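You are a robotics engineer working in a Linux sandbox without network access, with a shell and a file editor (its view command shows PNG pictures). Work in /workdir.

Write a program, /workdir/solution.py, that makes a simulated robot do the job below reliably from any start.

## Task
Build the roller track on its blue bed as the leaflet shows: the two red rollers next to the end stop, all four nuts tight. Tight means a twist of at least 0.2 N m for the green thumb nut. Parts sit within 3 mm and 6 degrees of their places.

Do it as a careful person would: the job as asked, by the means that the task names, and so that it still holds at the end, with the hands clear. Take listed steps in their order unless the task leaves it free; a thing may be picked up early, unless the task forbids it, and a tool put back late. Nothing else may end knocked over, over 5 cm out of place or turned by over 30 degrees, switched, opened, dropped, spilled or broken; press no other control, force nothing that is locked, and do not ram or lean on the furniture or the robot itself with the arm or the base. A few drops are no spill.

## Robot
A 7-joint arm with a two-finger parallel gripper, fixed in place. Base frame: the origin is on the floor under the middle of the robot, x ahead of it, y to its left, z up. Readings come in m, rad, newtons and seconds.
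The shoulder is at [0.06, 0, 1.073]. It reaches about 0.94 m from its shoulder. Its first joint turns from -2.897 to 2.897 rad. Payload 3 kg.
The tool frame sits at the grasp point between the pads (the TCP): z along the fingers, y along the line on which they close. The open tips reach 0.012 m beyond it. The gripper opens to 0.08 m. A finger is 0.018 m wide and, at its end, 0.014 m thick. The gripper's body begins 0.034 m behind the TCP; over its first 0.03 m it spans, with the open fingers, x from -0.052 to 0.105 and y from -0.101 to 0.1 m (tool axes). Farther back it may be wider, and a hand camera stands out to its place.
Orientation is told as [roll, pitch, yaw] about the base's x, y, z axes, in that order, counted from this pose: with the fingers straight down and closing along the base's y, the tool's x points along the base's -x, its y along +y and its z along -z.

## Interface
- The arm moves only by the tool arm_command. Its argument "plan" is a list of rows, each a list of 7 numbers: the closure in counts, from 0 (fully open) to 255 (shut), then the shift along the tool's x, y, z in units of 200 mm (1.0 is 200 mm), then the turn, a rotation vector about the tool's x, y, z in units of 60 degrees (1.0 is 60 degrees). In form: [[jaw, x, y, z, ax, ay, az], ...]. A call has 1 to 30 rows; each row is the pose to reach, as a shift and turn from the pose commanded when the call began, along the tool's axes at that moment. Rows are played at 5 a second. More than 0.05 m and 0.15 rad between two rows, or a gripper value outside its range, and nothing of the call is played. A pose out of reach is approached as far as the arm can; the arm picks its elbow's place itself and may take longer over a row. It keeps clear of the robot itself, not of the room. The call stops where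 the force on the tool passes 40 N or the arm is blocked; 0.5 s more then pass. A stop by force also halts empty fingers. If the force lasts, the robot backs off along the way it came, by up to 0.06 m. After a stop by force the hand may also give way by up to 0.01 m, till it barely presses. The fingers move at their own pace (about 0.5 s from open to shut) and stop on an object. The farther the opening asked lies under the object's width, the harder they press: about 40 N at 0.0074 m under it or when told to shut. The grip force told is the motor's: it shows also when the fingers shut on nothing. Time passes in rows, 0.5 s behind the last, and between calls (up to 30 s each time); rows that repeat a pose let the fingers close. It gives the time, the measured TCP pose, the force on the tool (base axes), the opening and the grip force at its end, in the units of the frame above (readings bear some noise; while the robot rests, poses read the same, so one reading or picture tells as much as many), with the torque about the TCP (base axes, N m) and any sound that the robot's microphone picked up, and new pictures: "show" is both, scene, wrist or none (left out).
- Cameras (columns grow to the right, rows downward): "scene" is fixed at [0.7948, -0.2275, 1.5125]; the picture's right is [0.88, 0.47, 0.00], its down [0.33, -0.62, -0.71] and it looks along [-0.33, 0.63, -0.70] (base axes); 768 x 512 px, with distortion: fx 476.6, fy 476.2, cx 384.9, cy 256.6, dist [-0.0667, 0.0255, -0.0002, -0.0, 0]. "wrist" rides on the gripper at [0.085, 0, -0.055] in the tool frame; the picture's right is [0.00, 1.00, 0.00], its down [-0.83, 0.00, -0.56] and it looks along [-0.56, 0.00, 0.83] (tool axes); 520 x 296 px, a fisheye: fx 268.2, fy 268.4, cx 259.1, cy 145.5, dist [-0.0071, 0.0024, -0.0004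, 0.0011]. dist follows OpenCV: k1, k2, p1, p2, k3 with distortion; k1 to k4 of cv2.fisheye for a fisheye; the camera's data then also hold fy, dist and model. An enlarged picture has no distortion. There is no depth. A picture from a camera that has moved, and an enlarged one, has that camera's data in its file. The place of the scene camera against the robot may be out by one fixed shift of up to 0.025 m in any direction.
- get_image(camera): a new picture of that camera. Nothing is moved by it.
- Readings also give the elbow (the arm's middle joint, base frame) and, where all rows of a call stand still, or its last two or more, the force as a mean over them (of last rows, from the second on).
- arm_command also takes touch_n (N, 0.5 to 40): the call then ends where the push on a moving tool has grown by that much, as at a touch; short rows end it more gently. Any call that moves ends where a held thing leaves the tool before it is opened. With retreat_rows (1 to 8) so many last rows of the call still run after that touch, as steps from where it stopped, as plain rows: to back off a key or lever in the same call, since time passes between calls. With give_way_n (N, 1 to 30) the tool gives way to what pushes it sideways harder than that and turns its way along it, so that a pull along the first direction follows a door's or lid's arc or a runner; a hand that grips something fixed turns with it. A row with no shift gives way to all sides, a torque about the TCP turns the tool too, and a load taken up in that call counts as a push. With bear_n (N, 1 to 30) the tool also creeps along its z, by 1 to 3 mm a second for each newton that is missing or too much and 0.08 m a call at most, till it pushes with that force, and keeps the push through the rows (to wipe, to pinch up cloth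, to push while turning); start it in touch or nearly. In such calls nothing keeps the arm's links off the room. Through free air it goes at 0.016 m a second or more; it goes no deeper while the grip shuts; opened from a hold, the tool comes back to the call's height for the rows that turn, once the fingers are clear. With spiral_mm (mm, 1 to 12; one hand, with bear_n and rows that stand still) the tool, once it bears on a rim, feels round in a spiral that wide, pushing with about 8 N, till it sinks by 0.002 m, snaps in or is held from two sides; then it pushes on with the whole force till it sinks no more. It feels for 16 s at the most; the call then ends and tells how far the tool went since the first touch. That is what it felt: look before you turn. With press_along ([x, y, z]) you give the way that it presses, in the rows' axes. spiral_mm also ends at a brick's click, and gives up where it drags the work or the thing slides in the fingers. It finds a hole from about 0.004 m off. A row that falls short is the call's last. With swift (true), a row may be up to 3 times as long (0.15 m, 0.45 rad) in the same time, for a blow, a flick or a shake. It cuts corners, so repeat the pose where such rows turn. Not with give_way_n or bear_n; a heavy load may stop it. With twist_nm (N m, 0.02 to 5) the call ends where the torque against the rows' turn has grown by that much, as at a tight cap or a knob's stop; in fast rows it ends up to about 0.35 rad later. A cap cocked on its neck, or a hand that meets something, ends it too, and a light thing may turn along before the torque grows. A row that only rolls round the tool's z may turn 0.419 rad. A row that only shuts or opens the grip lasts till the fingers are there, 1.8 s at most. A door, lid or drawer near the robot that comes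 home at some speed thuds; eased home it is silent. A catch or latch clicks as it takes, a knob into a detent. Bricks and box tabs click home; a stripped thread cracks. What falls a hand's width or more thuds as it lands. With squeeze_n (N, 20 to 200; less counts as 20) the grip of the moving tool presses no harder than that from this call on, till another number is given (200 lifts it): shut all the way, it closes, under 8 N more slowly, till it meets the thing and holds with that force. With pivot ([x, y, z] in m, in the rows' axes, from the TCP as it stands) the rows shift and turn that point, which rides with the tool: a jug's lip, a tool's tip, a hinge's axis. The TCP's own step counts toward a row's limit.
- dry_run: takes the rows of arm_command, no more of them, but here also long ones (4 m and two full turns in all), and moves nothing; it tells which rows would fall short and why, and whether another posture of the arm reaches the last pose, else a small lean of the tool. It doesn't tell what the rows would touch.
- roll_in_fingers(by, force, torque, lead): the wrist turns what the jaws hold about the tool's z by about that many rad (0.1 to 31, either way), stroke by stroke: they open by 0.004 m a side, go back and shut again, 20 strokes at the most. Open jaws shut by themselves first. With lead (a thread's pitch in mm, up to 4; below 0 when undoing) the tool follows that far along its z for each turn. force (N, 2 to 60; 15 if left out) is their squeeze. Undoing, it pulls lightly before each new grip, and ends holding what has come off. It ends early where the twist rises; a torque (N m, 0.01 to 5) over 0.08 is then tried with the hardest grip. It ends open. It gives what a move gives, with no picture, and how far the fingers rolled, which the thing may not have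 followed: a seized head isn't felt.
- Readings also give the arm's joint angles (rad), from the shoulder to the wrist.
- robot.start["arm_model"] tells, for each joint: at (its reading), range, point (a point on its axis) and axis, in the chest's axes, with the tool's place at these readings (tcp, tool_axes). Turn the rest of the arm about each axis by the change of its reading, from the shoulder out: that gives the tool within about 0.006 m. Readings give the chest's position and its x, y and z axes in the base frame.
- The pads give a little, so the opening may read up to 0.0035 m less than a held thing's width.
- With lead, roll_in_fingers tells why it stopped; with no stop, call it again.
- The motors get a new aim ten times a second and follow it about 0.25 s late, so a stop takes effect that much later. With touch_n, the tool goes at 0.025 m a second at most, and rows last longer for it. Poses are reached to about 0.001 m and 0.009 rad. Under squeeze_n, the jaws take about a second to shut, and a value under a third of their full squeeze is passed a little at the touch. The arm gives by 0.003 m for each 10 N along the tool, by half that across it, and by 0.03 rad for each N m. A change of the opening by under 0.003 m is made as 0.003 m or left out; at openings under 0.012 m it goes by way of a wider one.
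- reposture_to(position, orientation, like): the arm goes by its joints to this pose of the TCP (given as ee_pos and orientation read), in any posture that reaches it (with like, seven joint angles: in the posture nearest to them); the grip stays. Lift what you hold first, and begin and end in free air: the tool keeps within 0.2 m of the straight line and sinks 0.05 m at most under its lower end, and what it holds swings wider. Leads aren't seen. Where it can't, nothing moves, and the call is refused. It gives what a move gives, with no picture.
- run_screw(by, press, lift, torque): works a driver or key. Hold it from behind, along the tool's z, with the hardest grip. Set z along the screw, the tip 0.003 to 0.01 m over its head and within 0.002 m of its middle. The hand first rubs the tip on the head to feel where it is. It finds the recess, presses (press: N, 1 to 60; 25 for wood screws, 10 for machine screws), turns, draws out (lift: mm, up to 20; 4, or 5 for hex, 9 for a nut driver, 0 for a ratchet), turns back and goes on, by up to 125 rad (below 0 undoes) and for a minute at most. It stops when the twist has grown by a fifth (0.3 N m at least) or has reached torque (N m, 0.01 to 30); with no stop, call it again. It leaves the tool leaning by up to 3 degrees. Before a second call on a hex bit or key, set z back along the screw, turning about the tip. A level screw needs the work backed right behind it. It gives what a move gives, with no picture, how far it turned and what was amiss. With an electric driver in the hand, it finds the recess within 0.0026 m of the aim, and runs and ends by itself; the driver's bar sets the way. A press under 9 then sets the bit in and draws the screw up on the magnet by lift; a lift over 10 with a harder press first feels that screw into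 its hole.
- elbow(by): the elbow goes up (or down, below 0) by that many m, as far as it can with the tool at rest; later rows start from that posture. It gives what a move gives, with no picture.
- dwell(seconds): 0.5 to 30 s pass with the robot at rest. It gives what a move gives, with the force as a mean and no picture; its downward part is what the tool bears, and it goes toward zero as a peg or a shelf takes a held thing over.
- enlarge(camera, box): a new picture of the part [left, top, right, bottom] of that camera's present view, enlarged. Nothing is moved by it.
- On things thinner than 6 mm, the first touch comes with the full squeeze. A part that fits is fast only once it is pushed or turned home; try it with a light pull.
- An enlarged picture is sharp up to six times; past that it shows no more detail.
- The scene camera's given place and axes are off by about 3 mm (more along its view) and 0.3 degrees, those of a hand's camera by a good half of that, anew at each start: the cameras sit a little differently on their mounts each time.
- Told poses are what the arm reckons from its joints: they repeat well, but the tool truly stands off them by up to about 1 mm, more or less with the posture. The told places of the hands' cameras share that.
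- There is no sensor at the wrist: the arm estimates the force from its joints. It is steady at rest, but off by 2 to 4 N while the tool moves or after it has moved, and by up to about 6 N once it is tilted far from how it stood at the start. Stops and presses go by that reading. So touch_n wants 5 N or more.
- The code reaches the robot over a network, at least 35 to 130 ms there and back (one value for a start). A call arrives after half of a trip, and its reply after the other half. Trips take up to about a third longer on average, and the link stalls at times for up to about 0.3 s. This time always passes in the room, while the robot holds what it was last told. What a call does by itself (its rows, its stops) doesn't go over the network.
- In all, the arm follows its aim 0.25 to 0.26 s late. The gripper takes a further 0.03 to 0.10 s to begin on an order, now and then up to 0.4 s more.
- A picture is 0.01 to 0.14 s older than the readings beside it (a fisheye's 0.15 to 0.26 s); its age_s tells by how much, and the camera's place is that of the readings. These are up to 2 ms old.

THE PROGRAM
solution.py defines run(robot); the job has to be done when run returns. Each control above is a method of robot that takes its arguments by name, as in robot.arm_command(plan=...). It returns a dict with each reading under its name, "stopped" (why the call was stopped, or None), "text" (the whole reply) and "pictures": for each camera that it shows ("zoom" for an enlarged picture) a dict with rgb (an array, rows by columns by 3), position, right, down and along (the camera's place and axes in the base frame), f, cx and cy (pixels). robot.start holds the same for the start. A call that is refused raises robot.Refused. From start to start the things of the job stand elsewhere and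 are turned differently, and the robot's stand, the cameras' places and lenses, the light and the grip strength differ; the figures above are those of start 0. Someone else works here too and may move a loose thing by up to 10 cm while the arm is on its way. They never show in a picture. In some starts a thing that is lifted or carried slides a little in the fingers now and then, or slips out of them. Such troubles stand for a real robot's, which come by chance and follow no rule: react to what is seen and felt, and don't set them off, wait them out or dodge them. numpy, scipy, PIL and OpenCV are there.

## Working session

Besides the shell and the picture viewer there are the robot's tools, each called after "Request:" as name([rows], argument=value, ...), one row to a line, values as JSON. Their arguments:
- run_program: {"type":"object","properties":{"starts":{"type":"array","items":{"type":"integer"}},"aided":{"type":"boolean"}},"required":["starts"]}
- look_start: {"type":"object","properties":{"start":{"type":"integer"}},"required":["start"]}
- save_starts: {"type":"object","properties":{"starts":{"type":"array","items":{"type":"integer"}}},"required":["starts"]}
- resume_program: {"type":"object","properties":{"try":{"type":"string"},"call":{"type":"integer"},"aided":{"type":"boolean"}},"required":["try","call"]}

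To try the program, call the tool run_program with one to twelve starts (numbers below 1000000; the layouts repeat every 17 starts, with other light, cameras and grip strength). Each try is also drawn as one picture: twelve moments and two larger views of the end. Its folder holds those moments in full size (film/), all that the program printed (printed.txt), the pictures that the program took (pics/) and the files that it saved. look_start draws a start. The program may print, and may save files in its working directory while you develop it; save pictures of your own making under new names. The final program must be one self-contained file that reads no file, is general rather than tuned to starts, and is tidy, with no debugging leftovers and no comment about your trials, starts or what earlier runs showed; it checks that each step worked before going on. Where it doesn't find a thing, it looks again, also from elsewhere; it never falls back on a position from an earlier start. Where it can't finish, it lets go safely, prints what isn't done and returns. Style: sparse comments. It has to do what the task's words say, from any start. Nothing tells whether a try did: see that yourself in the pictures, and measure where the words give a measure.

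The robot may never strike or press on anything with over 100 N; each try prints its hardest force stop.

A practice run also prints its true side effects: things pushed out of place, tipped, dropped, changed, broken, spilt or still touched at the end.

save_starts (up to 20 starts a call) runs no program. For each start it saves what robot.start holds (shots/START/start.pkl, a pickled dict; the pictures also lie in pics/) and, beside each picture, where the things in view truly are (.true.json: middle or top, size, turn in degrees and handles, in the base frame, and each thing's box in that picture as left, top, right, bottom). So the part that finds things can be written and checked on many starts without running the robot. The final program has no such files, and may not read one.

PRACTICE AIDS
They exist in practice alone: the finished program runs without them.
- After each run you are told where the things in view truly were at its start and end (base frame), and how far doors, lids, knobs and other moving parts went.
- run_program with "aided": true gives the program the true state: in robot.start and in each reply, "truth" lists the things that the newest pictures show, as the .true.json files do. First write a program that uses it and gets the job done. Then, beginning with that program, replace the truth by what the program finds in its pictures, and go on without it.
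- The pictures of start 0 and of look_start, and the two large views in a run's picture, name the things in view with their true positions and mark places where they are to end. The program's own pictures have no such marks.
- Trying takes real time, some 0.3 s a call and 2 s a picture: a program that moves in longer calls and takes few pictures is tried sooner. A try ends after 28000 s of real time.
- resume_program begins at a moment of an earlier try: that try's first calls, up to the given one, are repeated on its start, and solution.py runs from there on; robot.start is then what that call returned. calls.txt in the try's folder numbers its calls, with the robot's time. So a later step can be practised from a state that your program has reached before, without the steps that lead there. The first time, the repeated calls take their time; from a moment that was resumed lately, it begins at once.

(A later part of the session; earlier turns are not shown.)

```bash
cd /workdir; s=394; n=$(grep -n "TROUBLE" runs/023_start$s/log.txt | head -1 | cut -d: -f1); sed -n "$((n-9)),\$p" runs/023_start$s/log.txt | grep -v "unload\|locate_bed\|is_filled\|   !" | sed 's/take_stock.*leaf([^)]*)/stock/; s/th([^)]*) //g' | cut -c1-130 | head -90
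```

```text
[440] lower True off(-1.4 0.6 -2.4) F(-1.0 -0.5 3.9)
[451] fill guide rail (0 -68 68) real1832
[455]   examine guide  z15 q1.00 d(0.5 -0.6 -0.7) r(-0.0 -0.3 -0.0) E(-0.3 -0.3 -0.7)
[455]   examine guide  z10 q0.84 d(0.7 -0.6 3.9) r(0.0 0.7 -0.1) E(-0.0 -0.3 -6.1)
[455]   examine guide ! z7 q0.55 d(1.0 -1.8 0.1) r(-0.0 0.0 -0.0) E(0.1 -1.5 -8.9)
[461] TROUBLE the part slipped out of the fingers
[481] stock gu(329 399 756) en(612 174 770) real1959
[481] fill guide rail (0 -68 68) real1959
[485]   examine guide  z19 q0.54 d(0.2 2.1 3.1) r(0.0 0.4 -0.3) E(-0.5 0.6 2.1)
[485]   examine guide  z4 q0.46 d(1.9 -3.1 -2.1) r(-0.0 -0.5 0.1) E(1.0 -4.5 -13.2)
[485]   examine guide ! z10 q0.86 d(0.9 -1.2 3.2) r(-0.0 0.3 -0.2) E(0.2 -2.7 -6.8)
[485] move_aside thumb nut (519 273 747) real1989
[487]   examine thumb  z7 q0.74 d(-0.4 0.7 0.1) r(0.0 0.0 0.0) (519.0 273.9 747.1)
[487]   examine thumb  z13 q0.52 d(0.0 -1.0 4.7) r(-2.5 0.0 0.0) (524.1 272.2 753.0)
[487]   examine thumb  z13 q0.42 d(-0.0 -1.1 -0.6) r(12.2 0.0 -0.0) (519.8 271.9 753.0)
[487]   examine thumb  z13 q0.41 d(0.0 1.3 1.3) r(-3.2 0.0 0.0) (518.1 274.5 753.0)
[487]   examine thumb  z13 q0.36 d(0.0 0.6 1.8) r(-10.4 0.0 0.0) (517.8 274.0 753.0)
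[496]   inspect_grip thumb  z108 q0.72 d(0.0 -0.1 1.0) r(-0.0 0.3 -0.0) (519.6 274.7 848.3)
[496] grip lean0 yaw1.3 held(-0.2 -0.1 5.5) op25.5 grip38
[507]   examine guide  z17 q0.53 d(-0.1 1.1 0.6) r(-0.0 -0.5 0.2) E(0.1 -1.6 -0.4)
[507]   examine guide  z2 q0.64 d(1.5 2.4 -3.9) r(0.0 -0.7 0.2) E(1.5 -0.3 -14.9)
[507]   examine guide ! z11 q0.93 d(0.1 2.1 4.2) r(0.0 0.1 0.2) E(0.3 -0.6 -5.9)
[507] move_aside thumb nut (606 309 747) real2038
[509]   examine thumb  z7 q0.78 d(-0.4 0.3 0.1) r(0.0 0.0 0.0) (605.6 309.7 747.1)
[509]   examine thumb  z13 q0.45 d(0.0 0.2 4.9) r(-19.0 0.0 0.0) (611.0 309.5 753.0)
[509]   examine thumb  z13 q0.40 d(-0.0 0.1 -0.4) r(-2.9 0.0 0.0) (605.7 309.2 753.0)
[509]   examine thumb  z13 q0.33 d(-0.0 -0.6 -4.0) r(-8.5 0.0 0.0) (606.7 305.3 753.0)
[509]   examine thumb  z13 q0.36 d(0.0 -0.7 1.2) r(-3.6 0.0 0.0) (605.7 310.8 753.0)
[516]   inspect_grip thumb  z108 q0.78 d(0.0 -0.0 1.0) r(0.0 0.4 -0.0) (606.1 309.5 848.0)
[516] grip lean0 yaw1.6 held(-0.1 -0.0 5.4) op25.5 grip38
[526]   examine guide  z16 q0.54 d(0.1 -1.0 0.5) r(0.0 -0.5 -0.1) E(0.4 -1.6 -0.6)
[526]   examine guide  z2 q0.64 d(1.4 -0.1 -3.9) r(-0.0 -0.7 -0.1) E(1.5 -0.7 -14.9)
[526]   examine guide ! z11 q0.92 d(-0.0 -0.1 4.0) r(0.0 0.1 -0.0) E(0.2 -0.7 -6.0)
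[526] move_aside thumb nut (659 360 747) real2083
[528]   examine thumb  z7 q0.74 d(-0.9 0.3 0.1) r(0.0 0.0 0.0) (658.2 360.0 747.1)
[528]   examine thumb  z13 q0.35 d(-0.0 0.8 -1.0) r(1.2 0.0 -0.0) (658.0 360.5 753.0)
[528]   examine thumb  z13 q0.39 d(-0.0 0.3 -0.6) r(-6.0 0.0 0.0) (658.4 359.5 753.0)
[528]   examine thumb  z13 q0.31 d(-0.0 0.5 -0.0) r(12.6 0.0 -0.0) (658.5 359.7 753.0)
[528]   examine thumb  z13 q0.31 d(0.0 -0.3 1.4) r(-4.5 0.0 0.0) (658.3 360.9 753.0)
[535]   inspect_grip thumb  z107 q0.79 d(0.0 -0.0 0.9) r(0.0 0.5 -0.0) (658.0 359.5 847.4)
[535] grip lean0 yaw1.8 held(0.3 -0.0 5.4) op25.2 grip38
[545]   examine guide  z16 q0.54 d(0.1 -1.1 0.4) r(-0.0 -0.4 0.1) E(0.3 -1.8 -0.6)
[545]   examine guide  z2 q0.63 d(1.4 -0.1 -4.0) r(-0.0 -0.7 0.0) E(1.4 -0.7 -15.0)
[545]   examine guide ! z11 q0.93 d(-0.1 -0.1 3.9) r(-0.0 0.1 0.1) E(0.1 -0.8 -6.1)
[545] move_aside thumb nut (674 280 747) real2129
[547]   examine thumb  z7 q0.79 d(-0.6 0.5 0.1) r(0.0 0.0 0.0) (673.5 280.3 747.1)
[547]   examine thumb  z13 q0.39 d(-0.0 -1.6 -0.3) r(4.4 0.0 -0.0) (673.8 278.2 753.0)
[547]   examine thumb  z13 q0.45 d(-0.0 0.2 -6.9) r(3.7 0.0 -0.0) (669.0 275.0 753.0)
[547]   examine thumb  z13 q0.43 d(0.0 1.5 0.9) r(1.2 0.0 -0.0) (672.6 280.6 753.0)
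[547]   examine thumb  z13 q0.38 d(0.0 0.5 1.7) r(-5.9 0.0 0.0) (672.5 280.6 753.0)
[555]   inspect_grip thumb  z108 q0.70 d(0.0 -0.0 0.7) r(0.0 0.5 0.0) (673.1 280.7 847.9)
[555] grip lean0 yaw1.1 held(-0.4 -0.0 5.4) op25.2 grip38
[565]   examine guide  z17 q0.54 d(0.1 -1.0 0.5) r(0.0 -0.4 0.0) E(0.2 -1.8 -0.5)
[565]   examine guide  z2 q0.60 d(1.2 -0.1 -3.6) r(0.0 -0.4 0.0) E(1.3 -0.9 -14.7)
[565]   examine guide ! z11 q0.93 d(0.2 -0.0 4.2) r(0.0 0.1 0.0) E(0.4 -0.8 -5.8)
[565] TROUBLE no guide rail can be taken
[584] stock gu(330 402 752) en(612 174 770) real2247
[584] fill guide rail (0 -68 68) real2247
[584] TROUBLE no guide rail was found
[603] stock gu(329 400 756) en(612 175 770) real2323
[603] fill guide rail (0 -68 68) real2323
[607]   examine guide  z19 q0.57 d(-0.2 2.5 2.9) r(-0.0 0.4 -0.2) E(-0.7 0.6 1.9)
[607]   examine guide  z4 q0.52 d(1.5 -2.6 -2.2) r(-0.0 -0.4 0.1) E(0.9 -4.5 -13.2)
[607]   examine guide ! z9 q0.72 d(0.5 -1.1 1.7) r(0.0 0.9 -0.4) E(0.2 -3.0 -8.3)
[607] move_aside thumb nut (470 208 747) real2343
[609]   examine thumb  z7 q0.73 d(-0.4 0.5 0.1) r(0.0 0.0 0.0) (469.3 208.4 747.1)
[609]   examine thumb  z13 q0.44 d(0.0 -1.5 0.6) r(-16.8 0.0 0.0) (470.3 206.5 753.0)
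[609]   examine thumb  z13 q0.44 d(-0.0 -1.4 -0.2) r(-1.9 0.0 0.0) (470.5 206.8 753.0)
[609]   examine thumb  z13 q0.44 d(0.0 1.4 0.8) r(-17.7 0.0 0.0) (468.3 208.8 753.0)
[609]   examine thumb  z13 q0.42 d(0.0 0.1 1.2) r(0.4 0.0 -0.0) (468.8 208.7 753.0)
[619]   inspect_grip thumb  z109 q0.71 d(0.0 -0.0 1.6) r(-0.0 0.5 -0.0) (469.6 208.2 848.5)
[619] grip lean0 yaw1.6 held(-0.1 -0.0 5.3) op25.5 grip38
[631]   examine guide  z14 q0.49 d(0.6 2.2 -1.7) r(-0.0 -0.4 -0.1) E(0.7 -0.8 -2.7)
[631]   examine guide  z2 q0.62 d(1.6 2.6 -3.7) r(-0.0 -0.5 0.4) E(1.5 -0.4 -14.7)
[631]   examine guide ! z11 q0.94 d(0.4 2.3 4.3) r(0.0 -0.2 0.3) E(0.4 -0.8 -5.7)
[631] move_aside thumb nut (528 137 747) real2387
[633]   examine thumb  z7 q0.78 d(-0.3 0.9 0.0) r(0.0 0.0 0.0) (528.2 138.2 747.0)
[633]   examine thumb  z13 q0.58 d(-0.0 0.4 -5.6) r(5.0 0.0 -0.0) (522.9 137.7 753.0)
[633]   examine thumb  z13 q0.38 d(-0.0 0.4 -4.2) r(-0.9 0.0 0.0) (525.3 134.7 753.0)
[633]   examine thumb  z13 q0.39 d(0.0 1.0 1.5) r(5.5 0.0 -0.0) (527.5 138.8 753.0)
[633]   examine thumb  z13 q0.48 d(0.0 1.6 0.0) r(-12.3 0.0 0.0) (527.3 136.2 753.0)
[640]   inspect_grip thumb  z107 q0.75 d(0.0 -0.0 0.7) r(0.0 0.5 0.0) (528.5 138.3 847.3)
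[640] grip lean0 yaw0.8 held(-0.3 -0.0 5.8) op24.8 grip38
[650]   examine guide  z16 q0.53 d(0.2 -0.9 0.4) r(-0.0 -0.4 0.0) E(0.5 -1.6 -0.6)
[650]   examine guide  z2 q0.63 d(1.5 0.1 -3.8) r(-0.0 -0.7 0.0) E(1.7 -0.7 -14.9)
[650]   examine guide ! z11 q0.92 d(0.1 0.1 4.0) r(0.0 0.1 0.1) E(0.4 -0.7 -6.0)
[650] move_aside end stop (612 175 770) real2433
[653]   examine end st z30 q1.00 d(0.6 -0.7 -0.5) r(0.0 0.0 -0.5) E(0.2 -0.5 -0.5)
[660]   inspect_grip end st z129 q0.99 d(0.8 -0.0 -1.7) r(-0.0 0.1 -0.0) E(0.6 0.2 -1.3)
[660] grip lean0 yaw1.9 held(-1.4 -0.0 23.8) op21.0 grip38
```

```bash
cd /workdir; ls; wc -l src/*; cat build.sh
```

```text
__pycache__
build.sh
dev
pics
runs
shots
solution.py
src
start0
tmp
   66 src/10_head.py
  145 src/20_arm.py
   54 src/30_view.py
  232 src/40_shapes.py
  109 src/50_fit.py
  113 src/55_chart.py
   46 src/60_eye.py
   68 src/65_room.py
  119 src/70_grasps.py
  178 src/75_bench.py
  212 src/80_hand.py
  280 src/85_job.py
 1622 total
#!/bin/bash
# usage: build.sh [dev tails...]
cd /workdir; cat src/*.py "$@" > solution.py; python3 -m py_compile solution.py && wc -l solution.py
```

```bash
cd /workdir; cat src/10_head* src/20_arm* src/30_view* src/40_shapes*
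```

```text
"""Builds the roller track: rollers, keeper bars, spacers, guide rails, nuts, end stop."""
import collections
import contextlib
import copy
import functools
import itertools
import math
from dataclasses import dataclass

import cv2
import numpy as np
from scipy.ndimage import gaussian_filter1d
from scipy.optimize import least_squares
from scipy.spatial import cKDTree
from scipy.spatial.transform import Rotation

MM = 0.001
X, Y, Z = np.eye(3)
DOWN = np.diag([-1.0, 1.0, -1.0])
SHOULDER = np.array([0.06, 0.0, 1.073])
NOMINAL_BENCH = 0.74


def turn(vector):
    return Rotation.from_rotvec(vector).as_matrix()


def rotvec(matrix):
    return Rotation.from_matrix(matrix).as_rotvec()


def heading(angle):
    return np.array([math.cos(angle), math.sin(angle), 0.0])


def angle_of(vector):
    return math.atan2(vector[1], vector[0])


def azimuth(point):
    return angle_of(point - SHOULDER)


def wrap(angle, period=2 * math.pi):
    return (angle + period / 2) % period - period / 2


def flat(vector):
    return math.hypot(vector[0], vector[1])


def unit(vectors):
    return vectors / np.maximum(np.linalg.norm(vectors, axis=-1, keepdims=True), 1e-12)


def lean_of(axes):
    return math.acos(np.clip(-axes[2, 2], -1, 1))


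def both_ways(*amounts):
    return [0.0, *(sign * amount for amount in amounts for sign in (1, -1))]


def tool_axes(yaw, roll=0.0, pitch=0.0):
    return turn(yaw * Z) @ DOWN @ turn(roll * X) @ turn(pitch * Y)


# ---------------------------------------------------------------- arm

class Trouble(Exception):
    """A step did not work out; the caller may look again and retry."""


YAW_RANGE = (-1.85, 3.4)
ROW_STEP, ROW_TURN = 0.045, 0.14


def split_axes(axes):
    """The tool's lean from the vertical, as a rotation vector, and its yaw."""
    hinge = np.cross(-Z, axes[:, 2])
    lean = unit(hinge) * math.atan2(np.linalg.norm(hinge), -axes[2, 2])
    return lean, angle_of(-(turn(-lean) @ axes)[:, 0])


def wrist_yaw(pos, axes):
    middle = sum(YAW_RANGE) / 2
    return middle + wrap(split_axes(axes)[1] - azimuth(pos) - middle)


def spare_reach(pos, axes):
    """How much farther the wrist could stretch at this pose of the tool."""
    along = axes[:, 2]
    outward = heading(azimuth(pos - 0.207 * along))
    wrist = pos - 0.207 * along - 0.088 * unit(outward - (outward @ along) * along)
    return 0.719 - np.linalg.norm(wrist - SHOULDER)


def reachable(pos, axes, margin=0.008):
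    return (spare_reach(pos, axes) >= margin and flat(pos - SHOULDER) > 0.3
            and YAW_RANGE[0] <= wrist_yaw(pos, axes) <= YAW_RANGE[1])


def straight(start, end, step=ROW_STEP, turn_step=ROW_TURN):
    shift, spin = end[0] - start[0], rotvec(start[1].T @ end[1])
    count = max(1, math.ceil(max(np.linalg.norm(shift) / step, np.linalg.norm(spin) / turn_step)))
    return [(start[0] + shift * k / count, start[1] @ turn(spin * k / count)) for k in range(1, count + 1)]


def swing(start, end):
    """Poses along an arc round the shoulder, with the wrist turning inside its range."""
    def polar(pos, axes):
        lean = turn(-azimuth(pos) * Z) @ split_axes(axes)[0]
        return np.array([flat(pos - SHOULDER), azimuth(pos), pos[2], wrist_yaw(pos, axes), lean[0], lean[1]])

    def pose(radius, bearing, height, yaw, *lean):
        pos = SHOULDER * [1, 1, 0] + radius * heading(bearing) + height * Z
        return pos, turn(bearing * Z) @ turn([*lean, 0.0]) @ tool_axes(yaw)

    first, last = polar(*start), polar(*end)
    change = last - first
    length = math.hypot(change[0], change[1] * max(first[0], last[0]), change[2])
    spin = math.hypot(change[1] + change[3], flat(change[4:]) + abs(change[1]) * max(flat(first[4:]), flat(last[4:])))
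    count = max(1, math.ceil(max(length / ROW_STEP, spin / ROW_TURN)))
    return [pose(*(first + change * k / count)) for k in range(1, count + 1)]


class Arm:
    """Moves in the base frame. Rows count from the commanded pose, so that is tracked."""

    def __init__(self, robot):
        self.robot = robot
        self.jaw = 0.0
        self.read(robot.start)
        self.aim = self.pos, self.axes

    def read(self, reply):
        self.reply = reply
        self.pos = np.array(reply["ee_pos"], float)
        self.axes = Rotation.from_euler("xyz", reply["orientation"]).as_matrix() @ DOWN
        self.opening = float(reply["opening"])
        self.force, self.torque = np.array(reply["ft_force"], float), np.array(reply["ft_torque"], float)
        return reply

    def ask(self, name, **arguments):
        try:
            return getattr(self.robot, name)(**arguments)
        except self.robot.Refused as refusal:
            raise Trouble(f"{name} was refused: {refusal}") from refusal

    def play(self, poses, **options):
        """Runs through the poses; returns why the arm stopped, or None."""
        while poses:
            origin, axes = self.aim
            rows = []
            for pos, target in poses[:30]:
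                spin = rotvec(axes.T @ target)
                rows.append([self.jaw, *(axes.T @ (pos - origin) / 0.2), *(spin * 3 / math.pi)])
                if np.linalg.norm(spin) > 2.8:
                    break
            reply = self.read(self.ask("arm_command", plan=np.array(rows, float).tolist(), **options))
            if reply["stopped"]:
                self.aim = self.pos, self.axes
                if "left the tool" in reply["stopped"]:
                    raise Trouble("the part slipped out of the fingers")
                return reply["stopped"]
            self.aim, poses = poses[len(rows) - 1], poses[len(rows):]
        return None

    def free(self, poses, settle=3):
        """A move through free air. At rest there, the readings correct the tracked aim."""
        stopped = self.play(poses + poses[-1:] * settle)
        if stopped:
            raise Trouble(f"the arm was stopped: {stopped}")
        if settle:
            shift, spin = self.pos - self.aim[0], rotvec(self.axes @ self.aim[1].T)
            if np.linalg.norm(shift) > 1.1 * MM or np.linalg.norm(spin) > 0.01:
                self.aim = self.pos, self.axes

    def move(self, pos, axes=None, settle=3, step=ROW_STEP, turn_step=ROW_TURN):
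        end = np.asarray(pos, float), self.aim[1] if axes is None else axes
        self.free(straight(self.aim, end, step, turn_step), settle)

    def trim(self, pos, axes, tries=3):
        """Repeats a short move until the tool reads as squarely over the pose as its steps allow."""
        for _ in range(tries):
            if flat(pos - self.pos) < 0.65 * MM and np.abs(rotvec(axes @ self.axes.T)).max() < 0.0055:
                return
            self.aim = self.pos, self.axes
            self.move(pos, axes)

    def feel(self, pos, axes=None, force=6.0):
        """Moves slowly to the pose unless something is touched; returns whether it was."""
        end = np.asarray(pos, float), self.aim[1] if axes is None else axes
        return bool(self.play(straight(self.aim, end, 0.005, 0.03) + [end] * 2, touch_n=force))

    def screw(self, angle, step=0.4, feed=0.0, **options):
        """Turns clockwise round the upright, sinking by feed for each radian; returns whether it was stopped."""
        pos, axes = self.aim
        down, step = (axes[:, 2], step) if lean_of(axes) < 0.03 else (-Z, min(step, ROW_TURN))
        angles = np.linspace(0, angle, 1 + math.ceil(abs(angle) / step))[1:]
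        return bool(self.play([(pos + feed * part * down, turn(part * down) @ axes) for part in angles], **options))

    def press_and_search(self):
        """Bears down gently and feels round for the way in."""
        self.play([self.aim] * 3, bear_n=8.0, spiral_mm=3.0, press_along=(-self.aim[1][2]).tolist())
        self.aim = self.pos, self.axes

    def set_opening(self, opening, **options):
        self.jaw = float(np.clip(255 * (1 - opening / 0.08), 0, 255))
        self.play([self.aim] * 3, **options)
        return self.opening

# ---------------------------------------------------------------- pictures

def sample(image, pixels):
    """Bilinear values of the image at pixel places of any shape."""
    places = pixels.reshape(-1, 2).astype(np.float32)
    count = len(places)
    places = np.pad(places, ((0, -count % 1024 if count else 1024), (0, 0))).reshape(-1, 1024, 2)
    values = cv2.remap(image, places, None, cv2.INTER_LINEAR, borderMode=cv2.BORDER_REPLICATE)
    return values.reshape(-1, *image.shape[2:])[:count].reshape(pixels.shape[:-1] + image.shape[2:])


class View:
    """A picture with its camera. Mount corrects the camera's told pose; blinds block its sight."""

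    def __init__(self, picture):
        self.rgb = picture["rgb"]
        self.size = np.array(self.rgb.shape[1::-1])
        self.focal = np.array([picture["f"], picture.get("fy", picture["f"])])
        self.centre = np.array([picture["cx"], picture["cy"]]) - 0.5
        self.model, self.dist = picture.get("model"), picture.get("dist")
        left, _, right = np.linalg.svd(np.c_[picture["right"], picture["down"], picture["along"]])
        self.told = np.array(picture["position"], float), left @ right
        self.blinds = []
        self.remount(np.zeros(6))

    def remount(self, mount):
        self.eye = self.told[0] + self.told[1] @ mount[:3]
        self.axes = self.told[1] @ turn(mount[3:])

    def project(self, points):
        local = (points - self.eye) @ self.axes
        across, depth = local[..., :2], local[..., 2:]
        radius = np.maximum(np.linalg.norm(across, axis=-1, keepdims=True), 1e-9)
        if self.model == "fisheye":
            angle = np.arctan2(radius, depth)
            scale = angle * np.polyval([*self.dist[::-1], 1.0], angle ** 2) / radius
        else:
            scale = 1 / np.maximum(depth, 1e-6)
            if self.dist is not None:
                scale = scale * np.polyval([self.dist[1], self.dist[0], 1.0], np.minimum((radius * scale) ** 2, 2.0))
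        return across * scale * self.focal + self.centre

    def frames(self, points, border=3):
        pixels = self.project(points)
        return ((pixels >= border) & (pixels <= self.size - 1 - border)).all(axis=-1)

    def pixel_size(self, points):
        return np.linalg.norm(points - self.eye, axis=-1) / self.focal[0]

    def tones(self, blur):
        """Log brightness, red against green and blue against green."""
        red, green, blue = np.moveaxis(np.log(cv2.GaussianBlur(self.rgb.astype(np.float32), (0, 0), blur) + 4), 2, 0)
        return np.dstack([(red + green + blue) / 3, red - green, blue - green])

# ---------------------------------------------------------------- shapes (given in mm)

def line(start, end, most=120):
    start, end = np.array(start) * MM, np.array(end) * MM
    count = int(np.clip(round(np.linalg.norm(end - start) / MM), 2, most))
    points = start + (np.arange(count)[:, None] + 0.5) / count * (end - start)
    return np.c_[points, np.tile(unit(end - start), (count, 1))]


def ring(centre, radius, axis=2):
    angles = np.linspace(0, 2 * math.pi, max(28, round(7 * radius)), endpoint=False)[:, None]
    first, second = np.eye(3)[[(axis + 1) % 3, (axis + 2) % 3]]
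    points = (np.array(centre) + radius * (np.cos(angles) * first + np.sin(angles) * second)) * MM
    return np.c_[points, np.cos(angles) * second - np.sin(angles) * first]


class Solid:
    """A box or, with an axis, the cylinder that fits in it."""

    def __init__(self, low, high, axis=None):
        self.low, self.high = np.sort([low, high], axis=0) * MM
        self.centre, self.half = (self.low + self.high) / 2, (self.high - self.low) / 2
        self.axis = axis
        if axis is not None:
            self.across, self.radius = 1 - np.eye(3)[axis], self.half[axis - 1]

    def hides(self, eye, points, grow):
        rays = points - eye
        with np.errstate(all="ignore"):
            first, second = (self.low - grow - eye) / rays, (self.high + grow - eye) / rays
            near, far = np.minimum(first, second).max(axis=1), np.maximum(first, second).min(axis=1)
            if self.axis is not None:
                offset, rays = (eye - self.centre) * self.across, rays * self.across
                square, middle = (rays ** 2).sum(axis=1), -rays @ offset
                root = np.sqrt(middle ** 2 - square * (offset @ offset - (self.radius + grow) ** 2))
                near, far = np.maximum(near, (middle - root) / square), np.minimum(far, (middle + root) / square)
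            return (near < far) & (near < 1) & (far > 0)

    def creases(self):
        low, high = self.low / MM, self.high / MM
        if self.axis is not None:
            ends = [np.where(self.across, self.centre / MM, end) for end in (low, high)]
            return [ring(end, self.radius / MM, self.axis) for end in ends]
        corners = list(itertools.product(*zip(low, high)))
        return [line(a, b) for a, b in itertools.combinations(corners, 2) if np.count_nonzero(np.subtract(a, b)) == 1]

    def flanks(self, eye):
        """The two lines along which a cylinder turns away from the eye."""
        along, toward = 1 - self.across, (eye - self.centre) * self.across
        near = min(self.radius / np.linalg.norm(toward), 1.0)
        sideways = np.cross(along, unit(toward)) * math.sqrt(1 - near ** 2)
        middles = [self.centre + self.radius * (near * unit(toward) + sign * sideways) for sign in (1, -1)]
        return [line((middle - along * self.half) / MM, (middle + along * self.half) / MM, 50) for middle in middles]

    def skin(self, spacing):
        steps = [np.linspace(-half, half, 1 + math.ceil(2 * half / spacing)) for half in self.half]
        faces = [np.stack(np.meshgrid(*[s[[0, -1]] if k == axis else s for k, s in enumerate(steps)]), -1).reshape(-1, 3)
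                 for axis in range(3)]
        points = np.vstack(faces)
        if self.axis is not None:
            radii = np.linalg.norm(points * self.across, axis=1, keepdims=True)
            points = np.where(self.across, points * self.radius / np.maximum(radii, self.radius), points)
        return self.centre + points


def block(length, width, height):
    return Solid((-length / 2, -width / 2, -height / 2), (length / 2, width / 2, height / 2))


def post(x, y, radius, foot, top):
    return Solid((x - radius, y - radius, foot), (x + radius, y + radius, top), axis=2)


def shaft(radius, start, end):
    return Solid((start, -radius, -radius), (end, radius, radius), axis=0)


def bores(radius, height, places=(0,)):
    return [ring((x, 0, z), radius) for x in places for z in (-height / 2, height / 2)]


class Kind:
    """A sort of thing: its colour, its solids, and the edges by which it is known.

    The finger tips reach to depth under its middle; the jaws open by slack beyond its width.
    A bar that lies on edge is a sort of its own, with the flat bar as its usual one.
    """

    def __init__(self, name, colour, solids, marks=(), creased=None, depth=0.0, slack=0.0, usual=None):
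        self.name, self.colour, self.solids, self.usual = name, colour, solids, usual or self
        creases = [edge for solid in (solids if creased is None else creased) for edge in solid.creases()]
        self.edges = np.vstack([np.empty((0, 6)), *marks, *creases])
        self.skin = np.vstack([solid.skin(2 * MM) for solid in solids])
        self.cloud = self.skin[np.unique(np.floor(self.skin / (3 * MM) + 0.5), axis=0, return_index=True)[1]]
        self.half = solids[0].half
        self.extent = np.abs(self.skin).max(axis=0)
        self.width, self.depth, self.slack = 2 * self.half[1], depth * MM, slack * MM


def roller_kind(name, colour):
    body = shaft(14, -55, 55)
    shoulders, ends = ([shaft(radius, side * start, side * end) for side in (-1, 1) for radius, start, end in steps]
                       for steps in ([(12.5, 55, 56.5)], [(9.5, 56.5, 59.7), (3, 59.7, 76)]))
    marks = [ring((side * 56.5, 0, 0), 12.5, axis=0) for side in (-1, 1)]
    return Kind(name, colour, [body, *shoulders, *ends], marks, creased=[body, *ends], depth=9, slack=9)


def edge_kind(bar):
    length, width, height = 2 * bar.half / MM
    marks = [ring((x, side * height / 2, 0), 3.75, axis=1) for x in (-142, 142) for side in (-1, 1)]
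    return Kind(bar.name, bar.colour, [block(length, height, width)], marks, depth=1, slack=8, usual=bar)


RACK_AXIS, STICK_HEIGHT = 24 * MM, 10 * MM
SLOTS = (-115, -69, -23, 23, 69, 115)
STUDS = ((-142, -68), (-142, 68), (142, -68), (142, 68))
PINS = ((173.2, -30), (173.2, 30))
WALL_TOP, STUD_TOP = 38, 87


def bed_kind():
    walls = [Solid((-155, side * 61, 8), (155, side * 75, WALL_TOP)) for side in (-1, 1)]
    plates = [Solid((-155, -75, 0), (-122.5, 75, 8)), Solid((122.5, -75, 0), (187.8, 75, 8))]
    posts = [post(x, y, 3, WALL_TOP, STUD_TOP - 1) for x, y in STUDS] + [post(x, y, 4, 8, WALL_TOP - 1) for x, y in PINS]
    marks = [ring((x, y, STUD_TOP - chamfer), 2 + chamfer) for x, y in STUDS for chamfer in (0, 1)]
    marks += [ring((x, y, WALL_TOP - chamfer), 3 + chamfer) for x, y in PINS for chamfer in (0, 1)]
    breaks = [-155, *(slot + side * 5.5 for slot in SLOTS for side in (-1, 1)), 155]
    for y in (-75, -61, 61, 75):
        marks += [line((start, y, WALL_TOP), (end, y, WALL_TOP)) for start, end in zip(breaks[::2], breaks[1::2])]
        marks += [line((x, y, 8), (x, y, WALL_TOP)) for x in (-155, 155)]
    for side in (-1, 1):
        marks += [line((x, side * 61, WALL_TOP), (x, side * 75, WALL_TOP)) for x in breaks]
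        marks += [line((155, side * 75, 8), (187.8, side * 75, 8))]
    marks += [line((x, -y, 8), (x, y, 8)) for x, y in ((-155, 61), (187.8, 75))]
    return Kind("bed", "blue", walls + plates + posts, marks, creased=[])


BED = bed_kind()
STEEL = roller_kind("steel roller", "grey")
RED = roller_kind("red roller", "red")
KEEPER = Kind("keeper bar", "grey", [block(310, 14, 6)], bores(3.75, 6, (-142, 142)), depth=8, slack=6)
RAIL = Kind("guide rail", "yellow", [block(310, 14, 12)], bores(3.75, 12, (-142, 142)), depth=9, slack=6)
SPACER = Kind("spacer", "grey", [post(0, 0, 7, -9, 9)], bores(3.5, 18), depth=7.5, slack=12)
NUT = Kind("thumb nut", "green", [post(0, 0, 13, -7, 7)], bores(3.3, 14) + bores(7.5, 14), depth=5.5, slack=12)
STOP = Kind("end stop", "black", [block(100, 22, 60)], bores(4.75, 60, (-30, 30)), depth=-10, slack=14)
LEAFLET = Kind("leaflet", "paper", [Solid((-215, 0, -0.5), (215, 307, 0))], [line((-215, 2, 0), (215, 2, 0))])
CRADLE = Kind("rack", None, [Solid((-73, -28, -24), (73, 28, -18)), Solid((-73, -28, -24), (-61, 28, 4)),
                             Solid((61, -28, -24), (73, 28, 4))], creased=[])
STICKS = Kind("sticks", None, [Solid((side * 75, -26, -10), (side * 95, 26, 0)) for side in (-1, 1)], creased=[])
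ON_EDGE = {bar: edge_kind(bar) for bar in (KEEPER, RAIL)}
ROLLERS, BARS, RINGS = (STEEL, RED), (*ON_EDGE, *ON_EDGE.values()), (SPACER, NUT)


@dataclass(eq=False)
class Part:
    kind: Kind
    pos: np.ndarray
    axes: np.ndarray

    def world(self, points):
        return self.pos + np.asarray(points) @ self.axes.T

    def at(self, *millimetres):
        return self.world(np.array(millimetres) * MM)

    def local(self, points):
        return (points - self.pos) @ self.axes

    def moved(self, twist):
        return Part(self.kind, self.pos + twist[:3], turn(twist[3:]) @ self.axes)

    def placed(self, pos, axes):
        """This part, given in some frame, once that frame has the pose."""
        return Part(self.kind, pos + axes @ self.pos, axes @ self.axes)

    def seen_from(self, pos, axes):
        return Part(self.kind, (self.pos - pos) @ axes, axes.T @ self.axes)

    def hides(self, eye, points, grow):
        eye, points = self.local(eye), self.local(points)
        return np.any([solid.hides(eye, points, grow) for solid in self.kind.solids], axis=0)

    def outline(self, view, others=(), most=400):
        """The edge points that the view shows, with their directions, in the part's own frame."""
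        eye = self.local(view.eye)
        flanks = [edge for solid in self.kind.solids if solid.axis is not None for edge in solid.flanks(eye)]
        edges = np.vstack([self.kind.edges, *flanks])
        points = self.world(edges[:, :3])
        lowest = self.world(self.kind.skin[::7])[:, 2].min()
        edges = edges[view.frames(points, 6) & (points[:, 2] > lowest + 1.5 * MM)]
        edges = edges[~self.hides(view.eye, self.world(edges[:, :3]), -0.25 * MM)]
        edges = edges[::1 + len(edges) // (2 * most)]
        edges = edges[~hidden(view, self.world(edges[:, :3]), others, 0.7 * MM)]
        return edges[::1 + len(edges) // most]


def hidden(view, points, others, grow):
    """Which of the points lie behind the view's blinds or the other things."""
    rays = points - view.eye
    found = np.zeros(len(points), bool)
    for other in (*view.blinds, *others):
        apart = np.linalg.norm(np.cross(unit(rays), other.pos - view.eye), axis=1)
        if (apart < np.linalg.norm(other.kind.extent) + grow).any():
            found |= other.hides(view.eye, points, grow)
    return found


@functools.lru_cache(maxsize=None)
def hand_kind(gap):
    """The fingers and the palm, as far as they come into the hand camera's pictures."""
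    solids = [Solid((-9.5, side * gap, top), (9.5, side * (gap + thick), tip))
              for side in (-1, 1) for top, tip, thick in ((-6, 12.5, 15), (-15, -6, 21), (-34, -15, 27))]
    return Kind("hand", None, solids + [Solid((-20, -100, -44), (20, 100, -34))], creased=[])


def hand_at(pos, axes, opening):
    return Part(hand_kind(round(opening / MM) / 2), pos, axes)


def seat(kind, x, y, z, yaw=0.0):
    return Part(kind, np.array([x, y, z]) * MM, turn(yaw * Z))


# The leaflet's steps, as places on the bed. Its x runs toward the end stop.
SEATS = ([seat(STEEL, x, 0, 34, math.pi / 2) for x in SLOTS[:4]]
         + [seat(RED, x, 0, 34, math.pi / 2) for x in SLOTS[4:]]
         + [seat(KEEPER, 0, y, 41) for y in (-68, 68)]
         + [seat(SPACER, x, y, 53) for x, y in STUDS]
         + [seat(RAIL, 0, y, 68) for y in (-68, 68)]
         + [seat(NUT, x, y, 81) for x, y in STUDS]
         + [seat(STOP, PINS[0][0], 0, 38, math.pi / 2)])
```

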